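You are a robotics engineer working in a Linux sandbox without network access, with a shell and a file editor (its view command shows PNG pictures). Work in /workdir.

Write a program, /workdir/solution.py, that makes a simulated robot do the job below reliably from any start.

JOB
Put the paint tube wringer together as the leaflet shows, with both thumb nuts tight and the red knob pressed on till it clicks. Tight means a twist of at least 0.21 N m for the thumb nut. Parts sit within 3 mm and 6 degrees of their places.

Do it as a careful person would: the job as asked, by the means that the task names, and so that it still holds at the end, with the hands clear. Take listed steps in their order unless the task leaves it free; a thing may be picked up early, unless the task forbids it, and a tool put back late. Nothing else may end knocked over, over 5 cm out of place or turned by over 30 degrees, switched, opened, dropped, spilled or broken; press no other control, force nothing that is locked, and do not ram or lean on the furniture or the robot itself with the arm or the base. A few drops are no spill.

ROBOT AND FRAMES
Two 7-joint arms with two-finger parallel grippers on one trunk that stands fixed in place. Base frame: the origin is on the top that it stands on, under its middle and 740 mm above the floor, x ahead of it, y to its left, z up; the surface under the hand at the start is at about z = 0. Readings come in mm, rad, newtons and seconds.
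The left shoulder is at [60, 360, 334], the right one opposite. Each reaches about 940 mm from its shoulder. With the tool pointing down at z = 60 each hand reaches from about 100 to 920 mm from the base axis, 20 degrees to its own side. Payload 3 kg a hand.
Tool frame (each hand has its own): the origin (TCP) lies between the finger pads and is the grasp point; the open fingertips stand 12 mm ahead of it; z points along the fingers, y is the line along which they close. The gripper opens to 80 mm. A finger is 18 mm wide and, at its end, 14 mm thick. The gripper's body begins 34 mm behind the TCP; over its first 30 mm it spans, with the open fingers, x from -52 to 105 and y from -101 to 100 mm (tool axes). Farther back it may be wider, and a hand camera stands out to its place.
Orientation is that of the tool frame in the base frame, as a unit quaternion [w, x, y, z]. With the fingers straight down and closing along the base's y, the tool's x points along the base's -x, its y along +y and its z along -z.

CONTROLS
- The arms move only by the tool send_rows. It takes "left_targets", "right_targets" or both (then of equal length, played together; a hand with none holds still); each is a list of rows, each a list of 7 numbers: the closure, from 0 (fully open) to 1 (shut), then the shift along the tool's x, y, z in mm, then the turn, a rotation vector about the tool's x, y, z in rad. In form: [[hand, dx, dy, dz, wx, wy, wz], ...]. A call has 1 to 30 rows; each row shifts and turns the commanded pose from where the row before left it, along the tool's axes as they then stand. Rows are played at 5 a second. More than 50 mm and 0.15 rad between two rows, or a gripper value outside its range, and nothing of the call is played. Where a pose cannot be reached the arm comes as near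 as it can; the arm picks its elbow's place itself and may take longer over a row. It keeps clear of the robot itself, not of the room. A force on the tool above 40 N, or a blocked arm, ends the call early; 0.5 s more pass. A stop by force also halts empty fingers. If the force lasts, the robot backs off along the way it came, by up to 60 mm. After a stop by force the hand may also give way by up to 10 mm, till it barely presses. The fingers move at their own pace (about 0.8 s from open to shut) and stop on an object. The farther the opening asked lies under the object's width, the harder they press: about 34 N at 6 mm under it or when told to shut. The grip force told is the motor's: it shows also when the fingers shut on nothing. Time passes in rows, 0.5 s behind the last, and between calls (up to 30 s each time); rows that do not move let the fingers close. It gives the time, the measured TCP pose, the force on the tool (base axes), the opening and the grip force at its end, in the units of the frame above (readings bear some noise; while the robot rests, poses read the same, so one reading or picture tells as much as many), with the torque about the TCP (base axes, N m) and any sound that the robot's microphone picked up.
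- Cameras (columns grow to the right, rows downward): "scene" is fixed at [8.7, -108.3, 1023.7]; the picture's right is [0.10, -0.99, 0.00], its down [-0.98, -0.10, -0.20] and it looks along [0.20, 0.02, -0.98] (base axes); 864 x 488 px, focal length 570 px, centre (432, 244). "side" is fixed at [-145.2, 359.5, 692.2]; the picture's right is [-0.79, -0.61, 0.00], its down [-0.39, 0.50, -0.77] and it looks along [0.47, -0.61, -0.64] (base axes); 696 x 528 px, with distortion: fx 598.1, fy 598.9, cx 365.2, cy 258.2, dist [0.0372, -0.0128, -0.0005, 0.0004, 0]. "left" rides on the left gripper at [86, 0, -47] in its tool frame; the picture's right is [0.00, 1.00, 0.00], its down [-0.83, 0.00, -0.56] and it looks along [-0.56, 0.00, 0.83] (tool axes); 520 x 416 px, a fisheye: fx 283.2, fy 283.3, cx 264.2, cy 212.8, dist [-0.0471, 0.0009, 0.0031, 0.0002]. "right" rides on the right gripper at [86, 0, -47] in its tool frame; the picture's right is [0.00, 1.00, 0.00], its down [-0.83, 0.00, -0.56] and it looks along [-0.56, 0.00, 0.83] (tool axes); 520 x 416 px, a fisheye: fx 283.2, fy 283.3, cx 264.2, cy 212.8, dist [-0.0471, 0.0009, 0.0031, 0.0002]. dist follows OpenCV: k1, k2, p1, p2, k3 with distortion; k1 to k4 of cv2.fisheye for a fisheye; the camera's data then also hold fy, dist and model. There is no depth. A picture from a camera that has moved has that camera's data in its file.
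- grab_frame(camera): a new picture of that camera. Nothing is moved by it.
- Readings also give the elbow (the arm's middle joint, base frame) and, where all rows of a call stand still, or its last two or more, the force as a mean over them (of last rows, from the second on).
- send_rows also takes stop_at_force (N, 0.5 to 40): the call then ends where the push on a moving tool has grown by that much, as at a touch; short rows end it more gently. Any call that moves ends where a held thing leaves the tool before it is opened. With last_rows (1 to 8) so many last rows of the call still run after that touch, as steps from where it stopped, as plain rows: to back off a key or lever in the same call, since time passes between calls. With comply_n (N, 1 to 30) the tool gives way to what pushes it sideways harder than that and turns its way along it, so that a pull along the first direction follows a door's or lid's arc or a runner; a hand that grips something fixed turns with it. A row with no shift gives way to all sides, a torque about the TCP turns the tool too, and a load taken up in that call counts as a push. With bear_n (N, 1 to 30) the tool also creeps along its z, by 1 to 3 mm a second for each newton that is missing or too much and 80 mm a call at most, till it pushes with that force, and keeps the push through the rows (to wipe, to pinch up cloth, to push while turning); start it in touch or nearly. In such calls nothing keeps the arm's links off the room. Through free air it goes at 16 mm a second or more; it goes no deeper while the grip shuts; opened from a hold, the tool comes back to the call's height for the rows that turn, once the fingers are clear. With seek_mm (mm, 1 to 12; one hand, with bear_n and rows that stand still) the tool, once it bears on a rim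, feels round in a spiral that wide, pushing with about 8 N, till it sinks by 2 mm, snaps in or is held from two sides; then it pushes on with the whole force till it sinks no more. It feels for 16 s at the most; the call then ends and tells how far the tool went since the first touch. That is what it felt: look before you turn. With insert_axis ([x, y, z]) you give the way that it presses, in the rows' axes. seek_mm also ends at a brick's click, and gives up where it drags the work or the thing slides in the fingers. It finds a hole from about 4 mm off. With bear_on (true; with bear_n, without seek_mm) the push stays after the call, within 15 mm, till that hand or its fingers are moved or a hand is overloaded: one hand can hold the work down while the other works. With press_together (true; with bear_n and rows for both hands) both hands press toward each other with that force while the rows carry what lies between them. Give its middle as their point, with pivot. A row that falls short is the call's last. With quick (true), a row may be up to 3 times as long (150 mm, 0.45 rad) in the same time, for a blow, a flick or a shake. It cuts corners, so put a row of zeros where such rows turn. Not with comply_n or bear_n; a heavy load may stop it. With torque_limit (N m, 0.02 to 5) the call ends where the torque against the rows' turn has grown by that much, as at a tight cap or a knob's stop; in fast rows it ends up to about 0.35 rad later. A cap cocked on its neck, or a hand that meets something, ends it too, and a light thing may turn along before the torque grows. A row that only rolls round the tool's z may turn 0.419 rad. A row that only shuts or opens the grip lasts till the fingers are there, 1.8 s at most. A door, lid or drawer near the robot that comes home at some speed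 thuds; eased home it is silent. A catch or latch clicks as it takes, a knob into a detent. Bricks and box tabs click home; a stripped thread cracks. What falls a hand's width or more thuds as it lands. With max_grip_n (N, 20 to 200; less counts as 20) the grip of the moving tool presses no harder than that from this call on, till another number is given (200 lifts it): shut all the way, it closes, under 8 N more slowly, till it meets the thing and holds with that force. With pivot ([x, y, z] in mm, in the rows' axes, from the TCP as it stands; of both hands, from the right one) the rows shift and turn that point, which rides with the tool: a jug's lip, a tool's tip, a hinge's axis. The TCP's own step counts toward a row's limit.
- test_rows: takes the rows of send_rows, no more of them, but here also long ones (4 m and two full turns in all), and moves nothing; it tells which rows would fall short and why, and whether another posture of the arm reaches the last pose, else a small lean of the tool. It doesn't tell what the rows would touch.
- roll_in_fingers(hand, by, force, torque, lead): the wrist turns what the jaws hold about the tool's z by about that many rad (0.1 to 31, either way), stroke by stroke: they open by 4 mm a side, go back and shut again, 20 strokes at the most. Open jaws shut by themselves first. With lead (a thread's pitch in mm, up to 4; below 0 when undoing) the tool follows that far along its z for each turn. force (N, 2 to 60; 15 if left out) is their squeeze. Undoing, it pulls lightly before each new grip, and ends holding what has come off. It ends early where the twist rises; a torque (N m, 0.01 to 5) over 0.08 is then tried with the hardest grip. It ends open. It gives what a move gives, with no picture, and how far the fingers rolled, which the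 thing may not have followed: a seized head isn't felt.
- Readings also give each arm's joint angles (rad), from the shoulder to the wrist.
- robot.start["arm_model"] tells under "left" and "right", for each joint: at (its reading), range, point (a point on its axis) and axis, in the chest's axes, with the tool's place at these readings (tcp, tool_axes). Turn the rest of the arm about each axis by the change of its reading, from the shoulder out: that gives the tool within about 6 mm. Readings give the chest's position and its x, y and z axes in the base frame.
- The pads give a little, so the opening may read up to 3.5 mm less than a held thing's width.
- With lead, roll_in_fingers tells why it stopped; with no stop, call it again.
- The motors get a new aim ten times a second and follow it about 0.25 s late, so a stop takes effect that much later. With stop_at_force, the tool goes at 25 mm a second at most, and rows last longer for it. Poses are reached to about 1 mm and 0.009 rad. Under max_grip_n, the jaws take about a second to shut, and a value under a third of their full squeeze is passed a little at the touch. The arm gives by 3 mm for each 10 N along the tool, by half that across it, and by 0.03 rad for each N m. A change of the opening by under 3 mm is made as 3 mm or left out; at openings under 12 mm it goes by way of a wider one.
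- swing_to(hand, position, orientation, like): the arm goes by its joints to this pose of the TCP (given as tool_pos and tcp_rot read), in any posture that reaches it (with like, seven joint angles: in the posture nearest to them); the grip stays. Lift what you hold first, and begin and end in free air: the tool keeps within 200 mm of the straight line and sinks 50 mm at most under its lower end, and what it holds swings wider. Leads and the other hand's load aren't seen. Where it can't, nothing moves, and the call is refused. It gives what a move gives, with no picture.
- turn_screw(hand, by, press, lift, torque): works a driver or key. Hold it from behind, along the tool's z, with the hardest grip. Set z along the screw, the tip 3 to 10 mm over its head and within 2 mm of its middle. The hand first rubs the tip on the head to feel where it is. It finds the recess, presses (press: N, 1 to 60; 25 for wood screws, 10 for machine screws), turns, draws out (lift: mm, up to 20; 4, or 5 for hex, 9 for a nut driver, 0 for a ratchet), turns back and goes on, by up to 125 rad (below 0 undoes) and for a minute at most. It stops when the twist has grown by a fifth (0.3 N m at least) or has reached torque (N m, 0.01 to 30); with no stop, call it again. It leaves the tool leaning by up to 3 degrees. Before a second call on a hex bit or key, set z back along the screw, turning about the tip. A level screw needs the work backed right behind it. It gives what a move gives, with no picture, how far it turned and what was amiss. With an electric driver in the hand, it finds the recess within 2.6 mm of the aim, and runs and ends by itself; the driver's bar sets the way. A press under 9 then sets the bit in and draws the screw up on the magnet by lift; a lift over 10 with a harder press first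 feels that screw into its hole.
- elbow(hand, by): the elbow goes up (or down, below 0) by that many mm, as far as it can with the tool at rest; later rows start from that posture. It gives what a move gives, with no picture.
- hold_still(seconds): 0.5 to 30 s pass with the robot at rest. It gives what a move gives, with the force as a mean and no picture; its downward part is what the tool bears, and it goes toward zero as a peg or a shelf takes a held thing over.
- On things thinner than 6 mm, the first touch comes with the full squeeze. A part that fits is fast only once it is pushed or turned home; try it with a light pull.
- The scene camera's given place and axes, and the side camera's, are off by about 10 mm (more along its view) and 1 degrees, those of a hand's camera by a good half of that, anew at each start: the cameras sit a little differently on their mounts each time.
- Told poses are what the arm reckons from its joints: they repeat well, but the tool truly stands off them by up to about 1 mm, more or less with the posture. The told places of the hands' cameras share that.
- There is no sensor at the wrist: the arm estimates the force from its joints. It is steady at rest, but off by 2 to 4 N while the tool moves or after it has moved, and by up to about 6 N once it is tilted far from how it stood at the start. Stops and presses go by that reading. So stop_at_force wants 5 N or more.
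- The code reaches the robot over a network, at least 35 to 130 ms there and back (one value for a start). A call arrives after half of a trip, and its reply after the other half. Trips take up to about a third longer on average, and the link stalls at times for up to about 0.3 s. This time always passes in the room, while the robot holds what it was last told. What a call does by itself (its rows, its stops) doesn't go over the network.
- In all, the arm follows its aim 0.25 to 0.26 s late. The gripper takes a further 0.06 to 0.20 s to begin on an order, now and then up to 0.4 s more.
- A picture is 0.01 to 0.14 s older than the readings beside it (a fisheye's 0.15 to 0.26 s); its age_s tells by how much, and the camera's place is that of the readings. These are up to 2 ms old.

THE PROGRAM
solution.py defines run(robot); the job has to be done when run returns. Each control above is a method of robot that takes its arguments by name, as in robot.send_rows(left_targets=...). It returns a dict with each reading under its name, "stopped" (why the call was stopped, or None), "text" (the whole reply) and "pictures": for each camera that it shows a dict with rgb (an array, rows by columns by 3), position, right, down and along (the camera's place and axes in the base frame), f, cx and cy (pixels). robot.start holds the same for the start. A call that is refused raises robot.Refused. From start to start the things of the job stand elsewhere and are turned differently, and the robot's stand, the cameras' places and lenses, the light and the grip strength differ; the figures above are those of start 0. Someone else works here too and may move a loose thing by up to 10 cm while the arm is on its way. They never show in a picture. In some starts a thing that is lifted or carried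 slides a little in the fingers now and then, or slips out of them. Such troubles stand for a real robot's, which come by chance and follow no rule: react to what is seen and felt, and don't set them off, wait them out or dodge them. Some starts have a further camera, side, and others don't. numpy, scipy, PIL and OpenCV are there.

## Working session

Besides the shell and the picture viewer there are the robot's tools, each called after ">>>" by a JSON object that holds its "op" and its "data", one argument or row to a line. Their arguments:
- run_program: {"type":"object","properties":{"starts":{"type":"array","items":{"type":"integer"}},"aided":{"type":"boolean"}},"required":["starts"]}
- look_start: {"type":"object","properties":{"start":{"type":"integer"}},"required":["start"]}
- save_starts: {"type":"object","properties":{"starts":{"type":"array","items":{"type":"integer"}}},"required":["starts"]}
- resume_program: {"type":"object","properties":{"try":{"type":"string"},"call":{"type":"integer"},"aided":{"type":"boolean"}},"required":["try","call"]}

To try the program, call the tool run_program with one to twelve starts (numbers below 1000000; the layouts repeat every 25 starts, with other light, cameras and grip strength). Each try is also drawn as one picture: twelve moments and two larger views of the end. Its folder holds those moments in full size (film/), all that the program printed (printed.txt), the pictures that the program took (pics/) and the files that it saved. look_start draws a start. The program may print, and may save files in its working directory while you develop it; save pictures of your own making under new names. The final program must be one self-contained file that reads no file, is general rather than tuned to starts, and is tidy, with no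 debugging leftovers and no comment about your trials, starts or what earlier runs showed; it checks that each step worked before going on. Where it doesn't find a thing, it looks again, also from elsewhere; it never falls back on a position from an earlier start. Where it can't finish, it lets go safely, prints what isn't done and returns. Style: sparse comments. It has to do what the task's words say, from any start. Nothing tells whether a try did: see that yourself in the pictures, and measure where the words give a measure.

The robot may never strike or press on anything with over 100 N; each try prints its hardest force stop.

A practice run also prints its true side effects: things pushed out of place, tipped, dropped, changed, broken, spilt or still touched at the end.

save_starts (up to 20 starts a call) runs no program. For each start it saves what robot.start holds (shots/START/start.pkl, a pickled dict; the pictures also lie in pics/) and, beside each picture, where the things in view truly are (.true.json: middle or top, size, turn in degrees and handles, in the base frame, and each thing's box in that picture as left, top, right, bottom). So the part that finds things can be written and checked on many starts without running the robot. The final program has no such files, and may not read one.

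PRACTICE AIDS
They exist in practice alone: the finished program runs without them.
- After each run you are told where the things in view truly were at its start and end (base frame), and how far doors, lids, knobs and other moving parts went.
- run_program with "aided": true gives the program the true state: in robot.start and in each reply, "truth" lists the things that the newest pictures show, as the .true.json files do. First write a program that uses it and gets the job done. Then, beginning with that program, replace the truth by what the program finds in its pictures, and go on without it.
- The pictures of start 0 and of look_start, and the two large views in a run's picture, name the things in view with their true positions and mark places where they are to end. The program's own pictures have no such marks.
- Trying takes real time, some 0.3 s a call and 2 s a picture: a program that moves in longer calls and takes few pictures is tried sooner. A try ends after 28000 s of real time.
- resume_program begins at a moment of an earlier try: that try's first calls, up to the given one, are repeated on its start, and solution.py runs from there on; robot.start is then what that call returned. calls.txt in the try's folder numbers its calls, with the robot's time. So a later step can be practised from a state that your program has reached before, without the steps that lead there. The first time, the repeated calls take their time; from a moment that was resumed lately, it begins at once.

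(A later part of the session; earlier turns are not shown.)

```bash
cd /workdir; cat src/e_shapes.py src/f_kinds.py src/g_view.py src/g_wfind.py
```

```text
# ---------------------------------------------------------------- shapes

class Piece:
    """A prism or cone over an outline; a rim is only an edge, such as the mouth of a hole."""

    def __init__(self, outline, start, end, along_y=False, smooth=False, rim=False, taper=1.0):
        outline = np.asarray(outline, float)
        n, middle = len(outline), outline.mean(0)
        a, b = np.c_[outline, np.full(n, start)], np.c_[middle + taper * (outline - middle), np.full(n, end)]
        out, up = np.cross(np.roll(a, -1, 0) - a, b - a), np.tile(EZ * np.sign(end - start), (n, 1))
        out *= np.sign(((a - a.mean(0)) * out).sum()) / np.linalg.norm(out, axis=1)[:, None]
        order = [0, 2, 1] if along_y else [0, 1, 2]
        self.rim, self.round = rim, smooth
        self.corners = np.r_[a, b][:, order]
        self.normals = np.r_[out, up[:1], -up[:1]][:, order]
        self.levels = np.r_[(out * a).sum(1), up[0] @ b[0], -up[0] @ a[0]]
        edges = [np.stack([b, np.roll(b, -1, 0), up if rim else out, up], 1)]
        if not rim:
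            edges += [np.stack([a, np.roll(a, -1, 0), out, -up], 1), np.stack([a, b, out, np.roll(out, 1, 0)], 1)]
        self.edges = np.concatenate(edges)[..., order]
        self.smooth = (np.arange(len(self.edges)) >= 2 * n) & smooth


def ring(x, y, radius, n=24, lobes=0.0):
    angles = np.arange(n) * 2 * np.pi / n
    radius = radius + lobes * np.cos(8 * angles)
    return np.c_[x + radius * np.cos(angles), y + radius * np.sin(angles)]


def cuboid(x0, x1, y0, y1, z0, z1):
    return Piece([(x0, y0), (x1, y0), (x1, y1), (x0, y1)], z0, z1)


def rod(x, y, radius, start, end, along_y=False, end_radius=None):
    return Piece(ring(x, y, radius), start, end, along_y, smooth=True, taper=(end_radius or radius) / radius)


def hole(x, y, radius, inside, mouth, along_y=False):
    return Piece(ring(x, y, radius, 16), inside, mouth, along_y, rim=True)


class Shape:
    """A union of pieces, with points spread along its outer edges.
    A turn about its axis does not matter; where it shows, the phases are tried."""

    def __init__(self, pieces, step, axis=None, phases=()):
        self.axis, self.phases = axis, [spin(axis, angle) for angle in phases]
        self.solids = [piece for piece in pieces if not piece.rim]
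        columns = []
        for piece in pieces:
            start, end = piece.edges[:, 0], piece.edges[:, 1]
            length = np.linalg.norm(end - start, axis=1)
            counts = np.maximum(1, np.round(length / step)).astype(int)
            edge = np.repeat(np.arange(len(counts)), counts)
            points = start[edge] + (end - start)[edge] * np.concatenate([(np.arange(n) + 0.5) / n for n in counts])[:, None]
            keep = np.ones(len(points), bool)
            for solid in self.solids:
                if solid is not piece and not piece.rim:
                    keep &= (points @ solid.normals.T - solid.levels).max(1) > (-0.05 if piece.round else 0.05)
            edge = edge[keep]
            columns.append((points[keep], ((end - start) / length[:, None])[edge], piece.edges[edge, 2:], piece.smooth[edge]))
        self.points, self.tangents, self.faces, self.smooth = (np.concatenate(c) for c in zip(*columns))
        self.corners = np.concatenate([solid.corners for solid in self.solids])
        faces = [np.sort(np.ptp(solid.corners, axis=0))[1:].prod() for solid in self.solids]
        self.cores = np.concatenate([0.4 * solid.corners.mean(0) + 0.6 * solid.corners[::len(solid.corners) // 8][:8]
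                                     for solid, face in zip(self.solids, faces) if face > 0.25 * max(faces)])
        self.middle = (self.corners.min(0) + self.corners.max(0)) / 2
        self.radius = np.linalg.norm(self.corners - self.middle, axis=1).max()

    def hides(self, points, eye):
        hidden = np.zeros(len(points), bool)
        rays = eye - points
        for solid in self.solids:
            slope = rays @ solid.normals.T
            with np.errstate(all='ignore'):
                t = (solid.levels - 0.08 - points @ solid.normals.T) / slope
            hidden |= np.where(slope < 0, t, 0).max(1) < np.where(slope > 0, t, 1).min(1)
        return hidden

    def facing(self, eye):
        front = np.einsum('nfi,ni->nf', self.faces, eye - self.points) > 0
        index = np.flatnonzero(np.where(self.smooth, front[:, 0] != front[:, 1], front.any(1)))
        return index[~self.hides(self.points[index], eye)]


# The frame's origin lies on the table under the middle of the rollers; y runs along them.
SIDES = (1, -1)
TOP, STUD_X, STUD_Y, STUD_TOP, PEG_X, PEG_Y, PEG_TOP = 91.0, 17.0, 45.0, 110.0, -43.0, 17.0, 57.3
FRAME_SHAPE = Shape(
    [cuboid(-71.7, 44.7, -74.9, 74.9, 0, 8.4), cuboid(-10.3, 10.3, 49.7, 53.6, 32, 56)]
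    + [Piece([(t * 4.6, 8.4), (t * 4.6, TOP - 3), (t * 6.3, TOP), (t * 25.8, TOP), (t * 25.8, 8.4)], s * 40.4, s * 49.7, True)
       for s in SIDES for t in SIDES]
    + [piece for s in SIDES for piece in (
        cuboid(-4.6, 4.6, s * 40.4, s * 49.7, 8.4, 39.7), rod(s * STUD_X, s * STUD_Y, 3.1, TOP, STUD_TOP - 0.4),
        rod(PEG_X, s * PEG_Y, 7.9, 8.4, 50), rod(PEG_X, s * PEG_Y, 2.2, 50, PEG_TOP))], 2.5)
FRAME_BOXES = Boxes((-72, 45, -75, 75, 0, 8.5), *[(x - 4, x + 4, s * 60, s * 68, 8, 10.5) for x in (-62.4, 33.8) for s in SIDES],
                    (-11, 11, 50, 54, 30, 57), *[span for s in SIDES for span in (
    (-26, -4.5, s * 40, s * 50, 0, TOP), (4.5, 26, s * 40, s * 50, 0, TOP), (-5, 5, s * 40, s * 50, 0, 40),
    (s * STUD_X - 3, s * STUD_X + 3, s * 42, s * 48, TOP, STUD_TOP + 1),
    (PEG_X - 8, PEG_X + 8, s * 9, s * 25, 0, 50), (PEG_X - 3, PEG_X + 3, s * 14, s * 20, 50, PEG_TOP))])
CRADLE_BOXES = Boxes((-50, 50, -49, 49, -24, -18), (-50, 50, 40, 49, -24, 3), (-50, 50, -49, -40, -24, 3))
CHOCK_BOXES = Boxes((-30, 30, -16, 44, -29, -24), (-30, 30, -16, -12.5, -29, -13), (-30, 30, 0.5, 13, -29, -5))
LEAFLET_SHAPE = Shape([Piece([(0, 0), (2, 0), (162, 265), (160, 265)], -210, 210, True)], 8)
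LEAFLET_BOXES = (Boxes((0, 8, -212, 212, 0, 312)).at(spin(EY, 31)) + Boxes((20, 200, -212, 212, 0, 30), (90, 200, -212, 212, 0, 150)))
FOOT_BOXES = Boxes((-156, 8, -96, 96, 0, 16), (-135, 0, -68, 68, 0, 100), (0, 66, -45, 45, 0, 140), (-55, 45, -62, 62, 0, 140))
MAST_BOXES = Boxes((-48, 48, -48, 48, 0, 40), (-110, 66, -32, 32, 40, 85), (-30, 30, -25, 25, 0, 1200))


# ---------------------------------------------------------------- the parts

def grip(point, yaw, lean, depth):
    """Tool pose with the given point that far ahead of the TCP; at yaw 0 the fingers close along y."""
    return shift(*point) @ spin(EZ, yaw) @ spin(EY, -lean) @ HAND_DOWN @ shift(z=-depth)


def low_grip(x, y, yaw, lean, tip):
    """A grip whose fingertips end at the given height."""
    angle = np.radians(lean)
    return grip((x, y, tip + 6 * np.cos(angle) + 9 * abs(np.sin(angle))), yaw, lean, 6)


def patch(x=(0, 0), y=(0, 0), z=(0, 0)):
    return np.array(list(product(*(np.linspace(low, high, int((high - low) / 1.5) + 1) for low, high in (x, y, z)))))


class Pinch:
    """A pair of faces that the fingers can close on, given as points midway between them."""

    def __init__(self, points, yaw, width, cost=0.0):
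        self.points, self.yaw, self.width, self.cost = points, yaw, width, cost

    def holds(self, random, count):
        rotations = (turn(EZ, np.radians(self.yaw + 180 * random.integers(2, size=count)))
                     @ turn(EY, random.uniform(-np.pi, np.pi, count)))
        return pose(random.choice(self.points, count), rotations) @ pose(random.uniform((-8, 0, -11), (8, 0, 0), (count, 3)))

    def rate(self, holds, middle):
        """Centres tool poses on the faces. Tells what each costs for a small or lopsided contact, and its skew."""
        local = (self.points - holds[:, None, :3, 3]) @ holds[:, :3, :3]
        touched = (np.abs(local[..., 0]) < 8) & (np.abs(local[..., 2] - 2.5) < 8.5)
        shares = touched / np.maximum(touched.sum(1, keepdims=True), 1)
        contact = np.minimum(touched.sum(1) / (np.abs(self.points - self.points.mean(0)) < 8.3).all(1).sum(), 1)
        costs = self.cost + 4 * (1 - contact) + 50 * (contact < 0.25) + np.linalg.norm(shares @ self.points - middle, axis=1) / 10
        skews = np.cross(holds[:, :3, 1], turn(EZ, np.radians(self.yaw)) @ EY)
        return holds @ pose(np.outer((shares * local[..., 1]).sum(1), EY)), costs, skews


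class Kind:
    """grips: (cost, tool pose, width) fit for mounting; pinches: only fit for shifting or turning the part.
    pick_turns, seat_turns: (cost, turn) that leave the part as good as unchanged.
    entries: (cost, shifts off the seat from free air to where the part is let go).
    rests: (how often it has to be turned before it can be mounted, pose on the table)."""

    def __init__(self, name, colour, shape, boxes, grips, pinches, pick_turns, seat_turns, entries, tilts, holder=None):
        self.name, self.colour, self.shape, self.boxes, self.grips, self.pinches = name, colour, shape, boxes, grips, pinches
        self.pick_turns, self.seat_turns, self.entries = pick_turns, seat_turns, entries
        self.rests = [(stage, shift(z=-carry(tilt, shape.corners)[:, 2].min()) @ tilt) for stage, tilt in tilts]
        self.stocked = self.rests[0][1] if holder is None else shift(z=holder)

    def lie(self, place):
        """The entry of rests that a place comes nearest to."""
        return max(self.rests, key=lambda rest: max(rest[1][2, :3] @ (place @ twist)[2, :3] for _, twist in self.pick_turns))

    def stage(self, place):
        return self.lie(place)[0]


def leans(limit):
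    return [(0.4 * (lean / 15) ** 2, lean) for lean in range(-limit, limit + 1, 15)]


LIFT = 70.0
UPRIGHT = (0, np.eye(4))
HALF_TURNS = [(0, spin(EZ, 0)), (0, spin(EZ, 180))]
YAWS = [(0, spin(EZ, angle)) for angle in range(0, 360, 15)]
ROLLS = [((angle / 20) ** 2, spin(EY, angle)) for angle in (0, 10, -10, 20, -20, 32, -32, 45, -45)]


def roller(name, end, height, drops):
    shape = Shape([rod(0, 0, 11.9, -35, 35, True)] + [piece for s, tip in ((1, 49.5), (-1, end)) for piece in (
        rod(0, 0, 7.5, s * 35, s * 39.2, True, 3.9), rod(0, 0, 3.9, s * 39.2, s * (tip - 1), True),
        rod(0, 0, 3.9, s * (tip - 1), s * tip, True, 2.9))], 2, EY)
    return Kind(
        name, 'grey', shape, Boxes((-12, 12, -35, 35, -12, 12), (-4, 4, -end, 49.5, -4, 4)),
        [(abs(y) / 15 + abs(lean) / 15, grip((0, y, 0), yaw, lean, 3), 24)
         for yaw in (90, -90) for y in (0, 7, -7, 12, -12) for lean in (0, 8, -8, 20, -20)],
        [Pinch(patch(y=(-30, 30)), 90, 24)], ROLLS, ROLLS,
        [(drop / 4, [shift(0, -0.4, z) for z in (116 - height, 100 - height, drop)]) for drop in drops], [UPRIGHT], 24)


LONG_ROLLER = roller('long roller', 68.2, 44, (0, 6, 11, 16))
SHORT_ROLLER = roller('short roller', 49.5, 68, (0,))
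LONG_AXLE = Shape([rod(0, 0, 3.9, -65, -55, True)], 0.2, EY)
BLOCK = Kind(
    'brass block', 'brass',
    Shape([cuboid(-8.9, 8.9, s * 5.35, s * 8.7, 4.1, 18) for s in SIDES] + [cuboid(-4, 4, -5.35, 5.35, 0, 18)], 1),
    Boxes((-9, 9, -8.6, 8.6, 0, 18)),
    [(cost + tip / 2.5 - 1, low_grip(0, 0, 0, lean, tip), 17) for cost, lean in leans(30) for tip in (2.5, 7)],
    [Pinch(patch(x=(-9, 9), z=(4, 18)), 0, 17), Pinch(patch(y=(-8.5, 8.5), z=(4, 18)), 90, 18, 1)],
    HALF_TURNS, HALF_TURNS, [(drop / 6, [shift(z=40), shift(z=23), shift(z=drop)]) for drop in (4, 8.5)],
    [UPRIGHT, (1, spin(EY, 90)), (1, spin(EX, 90)), (2, spin(EY, 180))])
BRIDGE = Kind(
    'bridge plate', 'blue',
    Shape([Piece([(s * 19.5 + 6.6 * np.cos(a), t * 49.6 + 6.6 * np.sin(a))
                  for k, (s, t) in enumerate(((1, 1), (-1, 1), (-1, -1), (1, -1)))
                  for a in np.pi / 2 * (k + np.arange(4) / 3)], 0, 7.8, smooth=True)]
          + [hole(s * STUD_X, s * STUD_Y, 3.2, *levels) for s in SIDES for levels in ((6.8, 7.8), (1, 0))], 2),
    Boxes((-26, 26, -56, 56, 0, 8)),
    [(2 * cost + abs(y) / 10, low_grip(0, y, 90, lean, 1.3), 52) for y in (0, 15, -15) for cost, lean in leans(30)],
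    [Pinch(patch(y=(-45, 45), z=(0, 8)), 90, 52)],
    HALF_TURNS, HALF_TURNS, [(0, [shift(z=36), shift(z=23), shift()])],
    [UPRIGHT, (1, spin(EX, 90)), (2, spin(EX, 180))])
NUT = Kind(
    'thumb nut', 'black',
    Shape([rod(0, 0, 13.7, 4.5, 15), rod(0, 0, 7, 0, 4.5), hole(0, 0, 3.6, 14, 15), hole(0, 0, 3.6, 1, 0)], 1.2, EZ),
    Boxes((-14, 14, -14, 14, 0, 15)),
    [(0, low_grip(0, 0, 0, 0, 2.5), 28)], [Pinch(patch(x=(-3, 3), z=(5, 14.5)), 0, 28)],
    YAWS, YAWS, [(0, [shift(z=30), shift(z=15), shift()])], [UPRIGHT, (1, spin(EY, 90)), (2, spin(EY, 180))])
GUIDE = Kind(
    'tube guide', 'steel',
    Shape([cuboid(-26, 26, s * 24.9, s * 28, 0, 16) for s in SIDES] + [cuboid(-26, 26, -24.9, 24.9, 0, 6.2)]
          + [hole(0, s * PEG_Y, 3.1, *levels) for s in SIDES for levels in ((5.2, 6.2), (1, 0))], 1.6),
    Boxes((-26, 26, -28, 28, 0, 6), (-26, 26, 25, 28, 0, 16), (-26, 26, -28, -25, 0, 16)),
    [(abs(lean) / 20 - x / 12 + tip / 5, low_grip(x, 0, yaw, lean * s, tip), 56)
     for yaw, s in ((0, 1), (180, -1)) for x in (-5, -10, -15, -19) for lean in (0, 4, 8, 14, 22) for tip in (2, 6)]
    + [(tip - x / 6 - 6, low_grip(x, s * 26.5, 180, lean, tip), 3)
       for s in SIDES for x, lean in ((-14, 0), (-17, 6), (-19, 10), (-20, 11), (-21, 12)) for tip in (7.5, 8.5)],
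    [Pinch(patch(x=(-24, 24), z=(0, 16)), 0, 56), Pinch(patch(y=(-26, 26), z=(0, 6)), 90, 52, 1),
     Pinch(patch((-24, 24), (26.5, 26.5), (6, 16)), 0, 3, 2)],
    HALF_TURNS, HALF_TURNS[:1],
    [(cost, [shift(x, 0, z), shift(x + 1, 0, 11), shift(z=11), shift()]) for cost, x, z in ((0, -16, 24), (2, -13, 24))]
    + [(4 + drop / 4, [*above, shift(-13, 0, 24), shift(z=12), shift(z=drop)])
       for above in ([], [shift(-15, 0, 40) @ spin(EY, 3)]) for drop in (0, 4.5)],
    [UPRIGHT, (1, spin(EY, 90)), (1, spin(EX, 90)), (2, spin(EY, 180))])
KNOB = Kind(
    'red knob', 'red',
    Shape([Piece(ring(0, 0, 22.8, 64, 1.15), -11.5, 0, True, True), rod(0, 0, 9, 0, 13.8, True),
           hole(0, 0, 5.3, 12.8, 13.8, True)], 1.6, EY, np.arange(0, 45, 7.5)),
    Boxes((-24, 24, -12, 0, -24, 24), (-9, 9, 0, 14, -9, 9)),
    [(abs(lean - 25) / 20, grip((0, -8, 0), yaw, s * lean, 6), 47) for yaw, s in ((90, 1), (-90, -1))
     for lean in (10, 17, 25, 35, 45)],
    [Pinch(patch(y=(-11, -1), z=(-4, 4)), 90, 47), Pinch(patch((-8, 8), (-6, -6), (12, 22)), 0, 12, 1)],
    ROLLS + [(4, spin(EY, angle)) for angle in range(60, 301, 30)], ROLLS, [(0, [shift(y=-36), shift(y=-22), shift()])],
    [UPRIGHT, (0, spin(EX, -45)), (0, spin(EX, -90)), (1, spin(EX, 90))], 29)

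STEPS = [(LONG_ROLLER, shift(z=44)), (SHORT_ROLLER, shift(z=68)),
         (BLOCK, shift(0, STUD_Y, 72)), (BLOCK, shift(0, -STUD_Y, 72)), (BRIDGE, shift(z=TOP)),
         (NUT, shift(STUD_X, STUD_Y, TOP + 8)), (NUT, shift(-STUD_X, -STUD_Y, TOP + 8)),
         (GUIDE, shift(PEG_X, 0, 50)), (KNOB, shift(0, -67, 44))]


class Part:
    def __init__(self, kind, place):
        self.kind, self.place, self.lift = kind, place, LIFT * EZ
< truncated lines 255-295 >
...             + arm.links() + other.links()).without_near(self.told[:3, 3], 20)

    @property
    def camera(self):
        return self.told @ self.arm.lens

    def pixels(self, local):
        radius = np.maximum(np.hypot(local[..., 0], local[..., 1]), 1e-9)
        angle = np.arctan2(radius, local[..., 2])
        scale = np.minimum(angle, 1.5) * np.polyval(self.distortion, np.minimum(angle, 1.5) ** 2) / radius
        return local[..., :2] * scale[..., None] * self.focal + self.centre

    def project(self, points):
        return self.pixels(carry(inverse(self.camera), points))

    def inside(self, pixels, border=4):
        size = np.array(self.rgb.shape[1::-1]) - 1
        return (((pixels > border) & (pixels < size - border)).all(-1)
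                & (np.linalg.norm(pixels - size / 2, axis=-1) < 0.53 * size[0]))

    def sees(self, points, blockers):
        seen = self.inside(self.project(points))
        seen[seen] = ~(self.robot + blockers).hide(points[seen], self.camera[:3, 3])
        return seen

    def shows(self, shape, place, blockers):
        return self.sees(carry(place, shape.points[::5]), blockers).mean() > 0.4

    def colour(self, name, pixels):
        """How surely each pixel has the named colour."""
        values, limits = self.sample(self.chroma, pixels), np.reshape(COLOURS[name], (2, 2))
        return np.clip(0.5 + np.minimum(values - limits[:, 0], limits[:, 1] - values).min(-1) / 0.07, 0, 1)

    def sample(self, image, pixels):
        pixels = pixels.astype(np.float32)
        return cv2.remap(image, pixels[..., 0], pixels[..., 1], cv2.INTER_LINEAR, borderMode=cv2.BORDER_REPLICATE)

    def find_edges(self, pixels, normals, reach):
        """Offset along each normal to the most likely edge, and that edge's strength."""
        steps = np.arange(-reach - 1, reach + 1.01, 0.5)
        lines = pixels[:, None] + normals[:, None] * steps[:, None]
        sideways = (normals[:, ::-1] * [1, -1])[:, None]
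        profile = sum(self.sample(self.tones, lines + k * sideways) for k in (-1.3, 0, 1.3)) / 3
        slope = np.linalg.norm(profile[:, 2:] - profile[:, :-2], axis=2)
        before, here, after, steps = slope[:, :-2], slope[:, 1:-1], slope[:, 2:], steps[2:-2]
        peak = (here >= after) & (here > before)
        k = np.argmax(peak * np.minimum(here, 20) * np.exp(-0.5 * (steps / (0.6 * reach)) ** 2), 1)
        a, b, c, found = (array[np.arange(len(k)), k] for array in (before, here, after, peak))
        return steps[k] + 0.5 * np.clip(0.5 * (a - c) / np.minimum(a - 2 * b + c, -1e-6), -1, 1), b * found

    def outline(self, shape, place, blockers):
        """The shape's visible edge points: index, place and slopes of the projection, normals in the picture."""
        local = inverse(self.camera) @ place
        index = shape.facing(inverse(local)[:3, 3])
        index = index[self.sees(carry(place, shape.points[index]), blockers)]
        points = carry(local, shape.points[index])
        slopes = np.stack([self.pixels(points + 0.05 * axis) - self.pixels(points) for axis in np.eye(3)], -1) / 0.05
        along = rotate(slopes, shape.tangents[index] @ local[:3, :3].T)
        return index, points, slopes, along[:, ::-1] * [1, -1] / np.maximum(np.linalg.norm(along, axis=1), 1e-9)[:, None]

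    def match(self, shape, place, pivot, blockers, reach):
        """For the shape's visible edge points: how they move with the pivot and the lens, offsets, weights."""
        index, points, slopes, normals = self.outline(shape, place, blockers)
        if not len(index):
            return np.zeros((0, 12)), np.zeros(0), np.zeros(0)
        # From close by, a pixel is finer than the shape is known.
        grain = max(1, 150 / np.linalg.norm(points.mean(0)))
        offsets, strength = self.find_edges(self.pixels(points), normals, round(2 * grain * reach) / 2)
        push = np.einsum('ni,nij->nj', normals, slopes) / grain
        own = push @ (inverse(self.camera) @ pivot)[:3, :3]
        levers = carry(inverse(pivot) @ self.camera, points)
        jacobian = np.c_[own, np.cross(levers, own), -push, -np.cross(points, push)]
        return jacobian, offsets / grain, np.clip((strength - 2) / 6, 0, 1)

    def evidence(self, shape, colour, place, shifts, blockers):
        """For the shape moved by each shift: sums and counts of edges along it, its colour in it and round it."""
        index, points, slopes, normals = (column[::1 + len(column) // 150] for column in self.outline(shape, place, blockers))
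        cores = carry(place, shape.cores)
        cores = cores[self.sees(cores, blockers)]
        if len(index) < 6 or len(cores) < 3:
            return np.zeros((2, 3, len(shifts)))
        pixels = self.project(carry(self.camera, points) + shifts[:, None])
        edges = (self.sample(self.lines, pixels) * np.c_[normals[:, 0] ** 2, normals.prod(1), normals[:, 1] ** 2]).sum(-1)
        layers = edges, np.ones_like(edges), np.zeros_like(edges)
        if colour:
            back, aside = inverse(place) @ self.camera, rotate(np.linalg.pinv(slopes), 3 * normals)
            rim = [(pixels + 3 * side * normals)[:, ~shape.hides(carry(back, 3 * (points + side * aside)), back[:3, 3])]
                   for side in SIDES]
            layers = (edges, self.colour(colour, self.project(cores + shifts[:, None])),
                      self.colour(colour, np.concatenate(rim + [pixels[:, :1]], 1)))
        return np.array([[layer.sum(1) for layer in layers], [np.full(len(shifts), layer.shape[1]) for layer in layers]])


def twist(t):
    return np.r_[t[:3, 3], rotvec(t[:3, :3])]


def fit(shape, place, views, blockers, spread, reach, pivot=None, expected=None, lens_spread=()):
    """Fits a shape's edges to the pictures. The spread, in mm and degrees along the pivot's axes, tells how far
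    it may lie from where it is expected. With lens_spread the camera's mount is fitted too. Each view gets slack
    for the arm's own error, and along its line of sight for the error in the shape's size.
    Returns the place and the share of its edge points that lie on an edge."""
    arm, expected = views[0].arm, place if expected is None else expected
    pivot = shift(*carry(place, shape.middle)) if pivot is None else pivot
    free, slack = 6 + len(lens_spread), np.zeros((len(views), 3))
    sights = [(carry(place, shape.middle) - view.camera[:3, 3]) @ pivot[:3, :3] * 0.25 / shape.radius for view in views]
    stiffness = inverse(block_diag(
        np.diag(np.r_[spread, lens_spread] * np.tile([1, 1, 1] + [np.pi / 180] * 3, 2)[:free]) ** 2,
        *(np.outer(sight, sight) + np.eye(3) * (0.4 if len(views) > 1 else 0.01) ** 2 for sight in sights)))
    for reach in [r for r in (20, 14, 10, 8, 6, 4, 4, 3, 3) if r <= reach] + [2, 2, 1.5]:
        turned = max((place @ phase for phase in shape.phases), default=place,
                     key=lambda turned: likeness(shape, None, turned, views, blockers)[0][0])
        matches = [view.match(shape, shift(*pivot[:3, :3] @ own) @ turned, pivot, blockers, reach) for view, own in zip(views, slack)]
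        jacobian, offsets, strength = (np.concatenate(column) for column in zip(*matches))
        if len(offsets) < 8:
            return expected, 0.0
        trust = np.concatenate([np.full(len(m[1]), min(1, 60 / max(len(m[1]), 1))) for m in matches]) / 0.4 ** 2
        drift = np.r_[np.r_[twist(inverse(pivot) @ place @ inverse(expected) @ pivot), twist(arm.lens)][:free], slack.ravel()]
        jacobian, step = np.c_[jacobian[:, :free], block_diag(*(m[0][:, :3] for m in matches))], np.zeros(len(drift))
        for _ in range(6):
            misfit = offsets - jacobian @ step
            weight = trust * strength / (1 + (misfit / max(0.4, reach / 5)) ** 2)
            step = np.linalg.solve((jacobian.T * weight) @ jacobian + stiffness, jacobian.T @ (weight * offsets) - stiffness @ drift)
        place = pivot @ nudge(step[:6]) @ inverse(pivot) @ place
        slack += step[free:].reshape(-1, 3)
        if shape.axis is not None:
            place = place @ nudge(np.r_[0, 0, 0, shape.axis * (twist(inverse(place) @ expected)[3:] @ shape.axis)])
        if lens_spread:
            arm.lens = arm.lens @ nudge(step[6:12])
    return place, float(np.mean(strength * (np.abs(misfit) < 0.8)))


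# ---------------------------------------------------------------- finding things

CELL = 2.0
RESTING = (30, 30, 0.3, 0.1, 0.1, 300)


class Chart:
    """The pictures laid out on a level plane over a part of the table."""

    def __init__(self, views, blockers, span, height):
        self.views, self.corner = views, np.array(span[::2], float)
        x, y = np.meshgrid(np.arange(span[0], span[1], CELL), np.arange(span[2], span[3], CELL))
        points = np.stack([x, y, np.full_like(x, height)], -1)
        self.pixels, self.weights = [], []
        if not views:
            raise Failed('no camera can get a view of the table')
        for view in views:
            coarse = points[::4, ::4]
            seen = view.sees(coarse.reshape(-1, 3), blockers).reshape(coarse.shape[:2])
            seen = cv2.erode(seen.astype(np.uint8), np.ones((3, 3))).repeat(4, 0).repeat(4, 1)[:len(x), :x.shape[1]]
            rays = view.camera[:3, 3] - points
            self.pixels.append(view.project(points))
            self.weights.append(seen * (rays[..., 2] / (rays ** 2).sum(-1)) ** 3)
        self.weights = np.array(self.weights) / np.maximum(np.sum(self.weights, 0), 1e-30)

    def layers(self, colour):
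        return np.array([view.colour(colour, pixels) for view, pixels in zip(self.views, self.pixels)])

    def blend(self, colour):
        return (self.layers(colour) * self.weights).sum(0).astype(np.float32)

    def bare(self):
        return ((self.layers('table') > 0.5) & (self.weights > 0)).any(0)

    def search(self, image, outlines, yaws, least, count):
        """Best matches of an outline that is filled in the image and clear around: (score, pose)."""
        size = int(max(np.linalg.norm(outline, axis=1).max() for outline in outlines) / CELL) + 5
        scores = []
        for yaw in yaws:
            fill = np.zeros((2 * size + 1,) * 2, np.float32)
            for outline in outlines:
                corners = outline @ turn(EZ, np.radians(yaw))[:2, :2].T / CELL + size
                cv2.fillConvexPoly(fill, cv2.convexHull(np.round(16 * corners).astype(np.int32)), 1, shift=4)
            around = cv2.dilate(fill, np.ones((7, 7))) - fill
            scores.append(cv2.filter2D(image, -1, fill / fill.sum() - around / around.sum(), borderType=cv2.BORDER_REPLICATE))
        best, which, found = np.max(scores, 0), np.argmax(scores, 0), []
        while len(found) < count and best.max() > least:
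            row, column = np.unravel_index(best.argmax(), best.shape)
            found.append(shift(*(self.corner + CELL * np.array([column, row]))) @ spin(EZ, yaws[which[row, column]]))
            cv2.circle(best, (int(column), int(row)), max(11, int(0.6 * size)), 0, -1)
        return found


def likeness(shape, colour, place, views, blockers, shifts=np.zeros((1, 3))):
    """For each shift: the share of edges and how much the shape's colour stands out from what is round it."""
    sums, counts = np.sum([view.evidence(shape, colour, place, shifts, blockers) for view in views], 0)
    edges, within, around = sums / np.maximum(counts, 1)
    return edges, np.maximum(within - 0.6 * around, 0)


def judge(shape, colour, place, views, blockers, spread, reach=4, pivot=None, expected=None):
    """Fits a shape and tells how well edges and colour bear it out, from 0 to 1."""
    place, edges = fit(shape, place, views, blockers, spread, reach, pivot, expected)
    return place, np.sqrt(edges * likeness(shape, colour, place, views, blockers)[1][0])


def locate(shape, colour, guess, views, blockers, span, angle, spread=RESTING, pivot=None):
    """The best place and its score, among shifts over a span of the pivot's x and y and turns about its z."""
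    pivot = shift(*carry(guess, shape.middle)) if pivot is None else pivot
    step = min(np.linalg.norm(view.camera[:3, 3] - pivot[:3, 3]) for view in views) / 120
    xs, ys = (step * np.arange(np.floor(low / step), np.ceil(high / step) + 1) for low, high in (span[:2], span[2:]))
    shifts = np.array([(x, y, 0) for x in xs for y in ys]) @ pivot[:3, :3].T
    turns = int(angle / min(12, 1.5 * np.degrees(step / shape.radius)))
    if shape.axis is not None and abs(pivot[:3, 2] @ guess[:3, :3] @ shape.axis) > 0.9:
        turns = 0
    tries = []
    for yaw in np.linspace(-angle, angle, 2 * turns + 1) if turns else [0]:
        place = pivot @ spin(EZ, yaw) @ inverse(pivot) @ guess
        scores = np.prod(likeness(shape, colour, place, views, blockers, shifts), 0)
        tries.append((scores.max(), shift(*shifts[scores.argmax()]) @ place))
    tries.sort(key=lambda result: -result[0])
    return max((judge(shape, colour, place, views, blockers, spread, 4, pivot, guess if angle < 45 else place)
                for _, place in tries[:3]), key=lambda result: result[1])


def square(half):
    return -half, half, -half, half


def nearest(views, point, blockers, count=3):
    return sorted((view for view in views if view.sees(point[None], blockers)[0]),
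                  key=lambda view: np.linalg.norm(view.camera[:3, 3] - point))[:count]


def identify(kind, guess, views, blockers, half):
    """Locates a part at any heading. The rollers are told apart, and end from end, by the long axle."""
    shape = SHORT_ROLLER.shape if kind is LONG_ROLLER else kind.shape
    near = nearest(views, carry(guess, shape.middle), blockers)
    if not near:
        return guess, 0.0
    place, score = locate(shape, kind.colour, guess, near, blockers, square(half), 90 if shape is SHORT_ROLLER.shape else 180)
    if shape is SHORT_ROLLER.shape:
        ends = [place @ twist for _, twist in HALF_TURNS]
        axles = [np.sqrt(np.prod(likeness(LONG_AXLE, kind.colour, end, nearest(views, carry(end, LONG_AXLE.middle), blockers) or near,
                                          blockers))) for end in ends]
        long = np.clip(5 * max(axles) - 1, 0, 1)
        place, score = ends[np.argmax(axles)], min(score, long if kind is LONG_ROLLER else 1 - long)
    return place, score * any(view.shows(shape, place, blockers) for view in near)


def detect(kind, rest, views, blockers, span):
    """Places on the table where a part may lie in this rest, as (place, score)."""
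    shape, found = kind.shape, []
    rest = shift(*-carry(rest, shape.middle)[:2]) @ rest
    chart = Chart(views, blockers, span, carry(rest, shape.middle)[2])
    outlines = [carry(rest, solid.corners)[:, :2] for solid in shape.solids]
    for guess in chart.search(chart.blend(kind.colour), outlines, range(0, 360, 15), 0.25, 5):
        found.append(identify(kind, guess @ rest, views, blockers, 16))
        if found[-1][1] > 0.78:
            break
    return found
```

```bash
cd /workdir; cat src/h_plan.py src/i_survey.py
```

```text
# ---------------------------------------------------------------- planning

class Move:
    """A straight-lined tool path from its far end (path[0]) inward, with what it is meant for.
    Once found feasible it has postures in which to begin it."""

    def __init__(self, cost, path, near=None, **purpose):
        self.cost, self.path, self.near, self.postures = cost, path, near, None
        self.__dict__.update(purpose)


def cheapest(moves):
    return sorted(moves, key=lambda move: move.cost)


class Room:
    def __init__(self, arms):
        self.arms = arms
        self.parts, self.clutter = [], Boxes()
        self.surveyed = False
        self.frame = self.leaflet = self.cradle = self.chock = None
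        self.span = (-80.0, 740.0, min(-760.0, arms[0].tool[1, 3] - 140), 200.0)

    def other(self, arm):
        return next(other for other in self.arms if other is not arm)

    def field(self):
        return np.add(self.span, (30, -30, 15, 0))

    def loose(self):
        return [part for part in self.parts if not part.mounted]

    def ledges(self):
        """Heights on the wringer at which a fallen part can come to lie."""
        return [8.4] + [TOP + 8 for part in self.parts if part.kind is BRIDGE and part.mounted]

    def fixtures(self):
        boxes = MAST_BOXES + FOOT_BOXES.at(pose(self.arms[0].chain.foot)) + FOOT_BOXES.at(pose(self.arms[1].chain.foot))
        return boxes if self.leaflet is None else boxes + LEAFLET_BOXES.at(self.leaflet)

    def things(self, without=None, frame=True, holders=True):
        """Boxes round all that stands on the table."""
        boxes = self.fixtures()
        for place, fixture, wanted in ((self.frame, FRAME_BOXES, frame), (self.cradle, CRADLE_BOXES, holders),
                                       (self.chock, CHOCK_BOXES, holders)):
            if wanted and place is not None:
                boxes += fixture.at(place)
        for part in self.parts:
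            if part is not without and all(part is not arm.held for arm in self.arms):
                boxes += part.kind.boxes.at(part.place, 0 if part.mounted else 0.5)
        return boxes

    def obstacles(self, without=None):
        """The things, the table, and all that has not been looked at."""
        _, far, right, left = self.span
        boxes = self.things(without) + Boxes(
            (-900, 1500, -2000, 1500, -100, -3), (-900, -200, -2000, 1500, 0, 1500), (far, 1500, -2000, 1500, 0, 1500), (-900, 1500, -2000, right, 0, 1500),
            (150, far, left, 1500, 0, 50), (380, far, left, 1500, 0, 270))
        if self.leaflet is None:
            boxes += Boxes((500, far, right, left, 0, 270), (380, 500, right, left, 0, 200))
        if not self.surveyed:
            boxes += Boxes((0, 500, right, left, 0, 115 if self.frame is None else 55))
        return boxes

    def space(self, arm, opening=None, without=None):
        hand = HAND_BODY + finger_boxes(arm.width if opening is None else opening)
        if arm.held and opening is None:
            hand += arm.held.kind.boxes.at(arm.in_hand)
        return Space(arm, self.other(arm), self.obstacles(without), hand)

    def free_spots(self, part):
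        """Open places on the table, on the way from the part to the frame: (cost, place)."""
        back, far, right, left = self.span
        points = np.array(list(product(np.arange(max(back + 100, 100), far - 100, 25), np.arange(right + 120, left - 60, 25), [0])))
        things = self.things(part) + self.clutter
        room = ball_gaps(points[None], part.kind.shape.radius, things.poses, things.halves)[0].min(1)
        high = ball_gaps(points[None] + (0, 0, 110), 50, things.poses, things.halves)[0].min(1)
        reach = np.min([np.linalg.norm(points - arm.chain.foot, axis=1) for arm in self.arms], 0)
        costs = (sum(np.linalg.norm(points - place[:3, 3], axis=1) for place in (part.place, self.frame)) / 250
                 + np.maximum(50 - room, 0) / 10 + np.maximum(70 - high, 0) / 20 + np.maximum(290 - reach, 0) / 30)
        costs[room < 15] = np.inf
        spots = []
        while len(spots) < 6 and np.isfinite(costs.min()):
            spots.append((costs.min(), pose(points[costs.argmin()])))
            costs[np.linalg.norm(points - points[costs.argmin()], axis=1) < 100] = np.inf
        return spots


def feasible(space, moves, count=1, least=1.0):
    """The cheapest few of the moves that the hand has room for and the arm can follow."""
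    moves = [move for move, gap in zip(moves, space.hand_gap(np.array([move.path[-1] for move in moves])))
             if gap > least] if moves else []
    if not moves:
        return []
    poses = [sampled(move.path, 18) for move in moves]
    poses = [np.r_[line, [stand_off(line[-1], line[-2:][0]) @ line[-1]]] for line in poses]
    for move, gaps in zip(moves, np.split(space.hand_gap(np.concatenate(poses)), np.cumsum([len(p) for p in poses])[:-1])):
        move.cost += squeeze(gaps.min()) if gaps.min() > least else np.inf
    found, refused = [], []
    for move in cheapest(moves):
        if not np.isfinite(move.cost) or len(found) >= count and move.cost > found[count - 1].cost - 1.5:
            break
        if any(np.abs(move.path[-1] - tool)[:3, :3].max() < 0.08 and apart(move.path[-1], tool)[0] < 10 for tool in refused):
            continue
        q, costs = space.ways(move.path)
        if move.near is not None:
            costs = costs + 0.4 * np.linalg.norm(q - move.near, axis=1)
        if len(q):
            move.cost, move.postures = move.cost + costs.min(), q[np.argsort(costs)]
            found = cheapest(found + [move])
        else:
            refused.append(move.path[-1])
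    return found


def seat_moves(room, arm, part, seat, hold, width, least=1.0):
    kind = part.kind
    moves = [Move(cost + extra, [room.frame @ seat @ out @ twist @ hold for out in entry], arm.q if arm.held else None)
             for cost, twist in kind.seat_turns for extra, entry in kind.entries]
    return feasible(room.space(arm, width + 6, part), moves, 3 if arm.held else 1, least)


def seat_grips(room, arm, part, seat):
    """The grips of one width with which this arm can mount the part: (cost, hold, width, posture at the seat)."""
    found = []
    for cost, hold, width in part.kind.grips:
        if not found or width == found[0][2]:
            found += [(cost + move.cost, hold, width, move.postures[0])
                      for move in seat_moves(room, arm, part, seat, hold, width, 1.8)[:1]]
    return found


def pick_move(cost, place, hold, near, lift, **purpose):
    return Move(cost, [pose(lift) @ place @ hold, place @ hold], near, place=place, hold=hold, lift=lift, **purpose)


def direct_picks(room, arm, part, place, grips):
    """Ways to take the part from a place with a grip that also serves to mount it."""
    found = []
    for play, penalty in ((6, 0), (3, 2)):
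        if grips and not found:
            opening = grips[0][2] + 2 * play
            moves = [pick_move(cost + extra + penalty, place @ twist, hold, near, part.lift, arm=arm, part=part, width=width, opening=opening, rest=None)
                     for cost, hold, width, near in grips for extra, twist in part.kind.pick_turns]
            clear = table_gap(np.array([move.path[-1] for move in moves]), opening) > 1
            found = feasible(room.space(arm, opening, part), [move for move, good in zip(moves, clear) if good], 2)
    return found


def set_downs(kind, rest, holds, tilts):
    """Tool poses that leave the part on the table, that many degrees about the grip short of its rest."""
    tools = rest @ holds @ spin(EY, tilts)
    lowest = ((tools @ inverse(holds))[:, 2] @ np.c_[kind.shape.corners, np.ones(len(kind.shape.corners))].T).min(1)
    return pose(np.outer(0.5 - lowest, EZ)) @ tools


def put_moves(room, arm, part, rest, hold, width, near):
    tilts = np.array([0, 4, -4, 8, -8, 12, -12, 16, -16])
    downs = set_downs(part.kind, rest, np.array([hold] * len(tilts)), tilts)
    k = np.argmax(table_gap(downs, width + 10) > 1)
    moves = [Move(cost, [shift(z=height) @ spot @ spin(EZ, yaw) @ downs[k] for height in (45, 0)], near,
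                  place=spot @ spin(EZ, yaw) @ rest) for cost, spot in room.free_spots(part) for yaw in range(0, 360, 30)]
    return feasible(room.space(arm, width + 10, part), moves, 12)


def pinch_picks(room, arm, part, rest, pinch, opening, random, count=5000):
    """Draws random holds on a pair of faces, and betters the most promising ones step by step."""
    kind, space = part.kind, room.space(arm, opening, part)
    turning = kind.stage(part.place) > kind.stage(rest)
    drawn = random.integers(len(kind.pick_turns), size=count)
    extras, twists = (np.array(column)[drawn] for column in zip(*kind.pick_turns))
    tilts = random.choice([0, 0, 4, -4, 8, -8, 12, -12], count) * turning
    slants = random.choice([0, 0, 0.5, 1], count) * (part.middle[2] < 20)
    places, extras = part.place @ twists, extras + np.abs(tilts) / 4 + 2 * slants

    def rate(holds, k):
        holds, costs, skews = pinch.rate(holds, kind.shape.middle)
        tools, skews = places[k] @ holds, np.degrees(rotate(places[k, :3, :3], skews))
        lifts = LIFT * (EZ - slants[k, None] * (EZ + tools[:, :3, 2]))
        costs += (extras[k] + 8 * (1 + tools[:, 2, 2])
                  + (1 + 2 * turning) * (np.abs(skews[:, 2]) / 8 + (skews[:, :2] ** 2).sum(1) / 30))
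        gaps = np.minimum(table_gap(tools, opening), table_gap(set_downs(kind, rest, holds, tilts[k]), opening))
        hopeful = (gaps > -8) & (costs < 45)
        gaps[hopeful] = np.min([gaps[hopeful], 4 * box_gaps(holds[hopeful], space.hand, kind.boxes) - 3] + [
            space.hand_gap(pose(part_way * lifts[hopeful]) @ tools[hopeful]) for part_way in (0, 0.3, 0.8)], 0)
        return holds, lifts, np.where(gaps > 1, costs, np.inf), costs + squeeze(gaps) + 5 * (gaps < 1.5) + 100 * ~hopeful

    holds, _, _, marks = rate(pinch.holds(random, count), np.arange(count))
    k = np.argsort(marks + random.uniform(0, 30, count))[:120]
    holds = holds[k]
    for size in 0.8 ** np.arange(10):
        steps = random.normal(size=(4, len(k), 6)) * size * [3, 0, 3, 0.06, 0.15, 0.2] * (random.random((4, len(k), 6)) < 0.6)
        steps[0] = 0
        tried = rate(np.concatenate([holds @ nudge(step) for step in steps]), np.tile(k, 4))
        best = tried[3].reshape(4, -1).argmin(0) * len(k) + np.arange(len(k))
        holds, lifts, costs, _ = (column[best] for column in tried)
    return feasible(space, [pick_move(cost, place, hold, None, lift, arm=arm, part=part, width=pinch.width, opening=opening, rest=rest)
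                            for cost, place, hold, lift in zip(costs, places[k], holds, lifts) if cost < 45], 2)


def shift_picks(room, arm, part, rest, random):
    """Ways to take the part so that it can be put down elsewhere, in the given rest."""
    found = []
    for (play, penalty), pinch in product(((6, 0), (2.5, 3), (10, 3)), part.kind.pinches):
        if all(move.cost > 7 + penalty + pinch.cost for move in found):
            for move in pinch_picks(room, arm, part, rest, pinch, pinch.width + 2 * play, random):
                move.cost += penalty
                found.append(move)
    return cheapest(found)


# ---------------------------------------------------------------- getting about and looking round

LENS_SPREAD = [4, 4, 6, 0.6, 0.6, 0.6]
SWEEP = [(-50, 300, -90), (0, 300, -90), (50, 300, -90), (50, 300, 90), (0, 300, 90), (-50, 300, 90)]
SEARCH_ORDER = (LONG_ROLLER, SHORT_ROLLER, KNOB, BRIDGE, GUIDE, BLOCK, NUT)
FAINT, LIKELY, SURE, CERTAIN = 0.3, 0.45, 0.55, 0.66


class Scout:
    def __init__(self, robot):
        self.robot = robot
        self.right, self.left = Arm(robot, 'right'), Arm(robot, 'left')
        self.room = Room([self.right, self.left])
        self.random = np.random.default_rng(0)
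        self.tumbled = set()
        self.focus = self.right.tool[:3, 3]

    def pause(self):
        reply = self.robot.hold_still(seconds=0.5)
        for arm in self.room.arms:
            arm.read(reply)

    def look(self, arm):
        self.pause()
        return View(self.robot.grab_frame(camera=arm.side)['pictures'][arm.side], arm, self.room.other(arm))

    def travel(self, arm, moves):
        """Takes the arm to the start of one of the moves, in a posture from which it can go through with it."""
        space = self.room.space(arm)
        for move in moves[:4]:
            tried = []
            for q in move.postures:
                if len(tried) == 3 or any(np.abs(q - other).max() < 0.5 for other in tried):
                    continue
                tried.append(q)
                route = space.route(arm.q, q, arm.held is not None, self.random)
                if (route is not None and all(arm.swing(waypoint) for waypoint in route[:-1]) and arm.swing(q, move.path[0])
                        and (len(move.path) == 1 or arm.can_follow(move.path[1:]))):
                    return move
                print('  [no way]', route is None, end=' ')  # dbg
        raise Failed(f'the {arm.side} arm found no way')

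    def go_to_any(self, arm, choices):
        self.travel(arm, feasible(self.room.space(arm), [Move(cost, [tool], arm.q) for cost, tool in choices], 3, 8))

    def view_of(self, arm, point, yaw, distance, blockers):
        """Goes to see a point from above, with the hand turned by about this yaw."""
        blockers = blockers + arm.links().without_near(arm.tool[:3, 3], 250)
        choices = []
        for turned, lean, further in product(range(-180, 180, 30), (0, 15, -20, -40), (0, 50)):
            tool = grip(point, yaw + turned, lean, distance + further)
            if not blockers.hide(point[None], carry(tool, CAMERA_AT))[0]:
                choices.append((max(lean / 8, -lean / 20) + further / 25 + abs(turned) / 15, tool))
        self.go_to_any(arm, choices)
        return self.look(arm)

    def views_of(self, arm, point, yaws, distance=130, blockers=None):
        views, blockers = [], blockers or self.room.things().without_near(point, 8)
        for yaw in yaws:
            with contextlib.suppress(Failed):
                views.append(self.view_of(arm, point, yaw, distance, blockers))
        return views

    def park(self, arm):
        side = 1 if arm is self.left else -1
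        if apart(arm.tool, arm.parked)[0] > 5:
            self.go_to_any(arm, [(abs(bearing - 40) / 20 + abs(yaw) / 90, pose(arm.chain.foot) @ spin(EZ, side * bearing)
                                  @ grip((330, 0, 420), yaw, 0, 0)) for bearing in (40, 20, 0) for yaw in (0, 45, -45)])
            arm.parked = arm.tool

    def sweep(self, stations):
        views = []
        for bearing, radius, yaw in stations:
            with contextlib.suppress(Failed):
                self.go_to_any(self.right, [
                    (cost, pose(self.right.chain.foot) @ spin(EZ, bearing + offset) @ grip((radius, 0, height), yaw, -12, 0))
                    for cost, offset, height in ((0, 0, 305), (2, 0, 340), (4, -0.2 * bearing, 340))])
                views.append(self.look(self.right))
        return views

    def random_sweep(self):
        return self.sweep([(bearing + self.random.uniform(-12, 12), self.random.uniform(280, 400),
                            self.random.choice([-140, -90, -45, 0, 45, 90, 140])) for bearing in range(-75, 76, 30)])

    def survey(self):
        self.left.move(shift(z=max(0, 390 - self.left.tool[2, 3])) @ self.left.tool)
        self.park(self.left)
        views = self.sweep(SWEEP)
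        for tries_left in (2, 1, 0):
            try:
                self.find_table(views)
                self.find_leaflet(views)
                views += self.find_frame(views)
                break
            except Failed:
                if not tries_left:
                    raise
                views += self.random_sweep()
        self.find_table(views)
        self.find_leaflet(views)
        self.search(views)

    def find_table(self, views):
        chart = Chart(views, Boxes(), (-200, 900, -1200, self.room.span[3]), 0)
        bare = cv2.morphologyEx((chart.blend('table') > 0.7).astype(np.uint8), cv2.MORPH_OPEN, np.ones((15, 15)))
        xs, ys = (chart.corner[axis] + CELL * np.flatnonzero(bare.sum(axis) * CELL > 100) for axis in (0, 1))
        if not len(xs) or not len(ys):
            raise Failed('the table was not found')
        self.room.span = (xs[0], xs[-1] - 10, ys[0] + 10, self.room.span[3])

    def find_leaflet(self, views):
        """The leaflet stands on the table like a tent; its foot shows as a long straight end of the bare top."""
        room = self.room
        chart = Chart(views, Boxes(), (200, room.span[1] - 90, room.span[2], room.span[3] + 200), 0)
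        covered = chart.blend('grey') * ~chart.bare()
        strip = np.array([(0, -210), (40, -210), (40, 210), (0, 210)])
        found = [guess for guess in chart.search(covered, [strip], range(-30, 31, 2), 0.15, 3) if guess[1, 3] < room.span[3] - 100]
        if found:
            place, score = judge(LEAFLET_SHAPE, 'grey', found[0], views, Boxes(), (15, 30, 1, 0.3, 2, 5), 20)
            print('leaflet', round(score, 2), place[:2, 3].round(), round(heading(place)))  # dbg
            room.leaflet = place if score > 0.25 else None

    def find_frame(self, views):
        room = self.room
        chart = Chart(views, room.things(), room.field(), 8)
        plate = FRAME_SHAPE.solids[0].corners[:, :2] - FRAME_SHAPE.middle[:2]
        for guess in chart.search(chart.blend('blue'), [plate], range(-90, 90, 5), 0.3, 2):
            room.frame = guess @ shift(*-FRAME_SHAPE.middle[:2])
            with contextlib.suppress(Failed):
                return self.calibrate(self.right)
        room.frame = None
        raise Failed('the frame was not found')

    def calibrate(self, arm):
        """Fits the way the arm's camera sits on its mount, and with the first camera the frame's place."""
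        room, middle = self.room, shift(*FRAME_SHAPE.middle[:2])
        views = self.views_of(arm, carry(room.frame, FRAME_SHAPE.middle), (90, 0, -90, 180), blockers=room.fixtures())
        if len(views) < 2:
            raise Failed(f'the {arm.side} camera cannot get over the frame')
        blockers, results = room.things(frame=False), []
        for attempt in range(24):
            scatter = self.random.normal(size=8) * [3, 3, 5, 0, 0, 0, 4, 4] * (attempt > 0)
            turned = (0, 0, 180, 0, 90, -90)[attempt % 6] * (arm is self.right)
            arm.lens, place = nudge(scatter[:6]), room.frame @ middle @ shift(*scatter[6:]) @ spin(EZ, turned) @ inverse(middle)
            for reach in (20, 10, 6):
                place, share = fit(FRAME_SHAPE, place, views, blockers, (15, 15, 0.7, 0.3, 0.3, 20), reach, lens_spread=LENS_SPREAD)
            results.append((share, place, arm.lens))
            if share > 0.62:
                break
        share, place, arm.lens = max(results, key=lambda result: result[0])
        print(f'{arm.side} camera fitted, share {share:.2f}', attempt, twist(arm.lens).round(3), place[:3, 3].round(1), round(heading(place), 2))  # dbg
        if share < 0.45:
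            raise Failed(f'the {arm.side} camera does not make out the frame')
        arm.calibrated = True
        if arm is self.right:
            room.frame = place
        return views

    def missing(self):
        needed, known = [kind for kind, _ in STEPS], [part.kind for part in self.room.parts]
        return [kind for kind in SEARCH_ORDER for _ in range(needed.count(kind) - known.count(kind))]

    def refresh(self, views):
        """Brings the places of the loose parts up to date, and forgets those that are seen to be gone."""
        room = self.room
        for part in room.loose():
            kind, blockers = part.kind, room.things(part)
            near = [view for view in nearest(views, part.middle, blockers)
                    if np.linalg.norm(view.camera[:3, 3] - part.middle) < 330 and view.shows(kind.shape, part.place, blockers)]
            if near:
                place, score = locate(kind.shape, kind.colour, part.place, near, blockers, square(6), 8)
                if score > LIKELY and max(apart(place, part.place)) < 4:
                    self.note(part, place)
                else:
                    print('  gone:', kind.name, round(score, 2))  # dbg
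                    room.parts.remove(part)

    def search(self, views):
        """Finds the parts that are missing, looking on from elsewhere if need be."""
        self.room.surveyed, dismissed = False, []
        for lap in range(3):
            if (lap or not views) and self.missing():
                views = views[-12:] + self.random_sweep()
            for kind in self.missing():
                self.find_part(kind, views, lap > 0 or kind in self.tumbled, lap > 0, dismissed)
        self.room.surveyed = True

    def find_part(self, kind, views, any_rest, on_frame, dismissed):
        room = self.room
        rests = [kind.stocked] + [rest for _, rest in kind.rests if any_rest and rest is not kind.stocked]
        holders = kind not in (LONG_ROLLER, SHORT_ROLLER, KNOB)
        things, taken = room.things(), room.things(frame=False, holders=holders)
        floors = [(0, room.field())] + [(height, np.repeat(room.frame[:2, 3], 2) + square(100))
                                        for height in room.ledges() if on_frame]
        found = sorted((result for (height, span), rest in product(floors, rests)
                        for result in detect(kind, shift(z=height) @ rest, views, things, span)), key=lambda result: -result[1])
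        print(kind.name, [(round(float(score), 2), *place[:2, 3].round().tolist()) for place, score in found[:3]])  # dbg
        looks_left = 3
        for place, score in found:
            part = Part(kind, place)
            if score < FAINT or not looks_left:
                return
            if (taken.distances(np.r_[part.middle[:2], 3]).min() < 6
                    or any(key == (kind, any_rest) and np.linalg.norm(part.middle - point) < 20 for key, point in dismissed)):
                continue
            dismissed.append(((kind, any_rest), part.middle))
            if score < CERTAIN or any_rest:
                place, score = self.examine(kind, part.middle, rests)
                looks_left -= 1
            if score > SURE and box_gaps(place[None], kind.boxes, room.things(holders=holders))[0] > -4:
                room.parts.append(part)
                return self.note(part, place)

    def examine(self, kind, point, rests):
        """Looks closely from three sides to tell in which rest, and where exactly, a part lies."""
        room = self.room
        views, blockers = self.views_of(self.right, point, (50, -70, 170), 85), room.things(holders=False)
        if np.abs(carry(inverse(room.frame), point)[:2] - FRAME_SHAPE.middle[:2]).max() < 80:
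            rests = [shift(z=height) @ rest for height, rest in product([0] + room.ledges(), rests)]
        results = [identify(kind, shift(*(point - carry(rest, kind.shape.middle))[:2]) @ rest, views, blockers, 13)
                   for rest in rests]
        print('  examined', [round(float(score), 2) for _, score in results])  # dbg
        return max(results, key=lambda result: result[1])

    def note(self, part, place):
        room, height = self.room, place[2, 3]
        part.place = place
        level = shift(*place[:3, 3]) @ spin(EZ, heading(place))
        if part.kind is LONG_ROLLER and 22 < height < 27:
            room.cradle = level @ shift(-28)
        elif part.kind is SHORT_ROLLER and 22 < height < 27 and room.cradle is not None:
            room.cradle = level @ spin(EZ, 180 * (level[:3, 0] @ room.cradle[:3, 0] < 0)) @ shift(28)
        elif part.kind is KNOB and 26 < height < 32:
            room.chock = level
```

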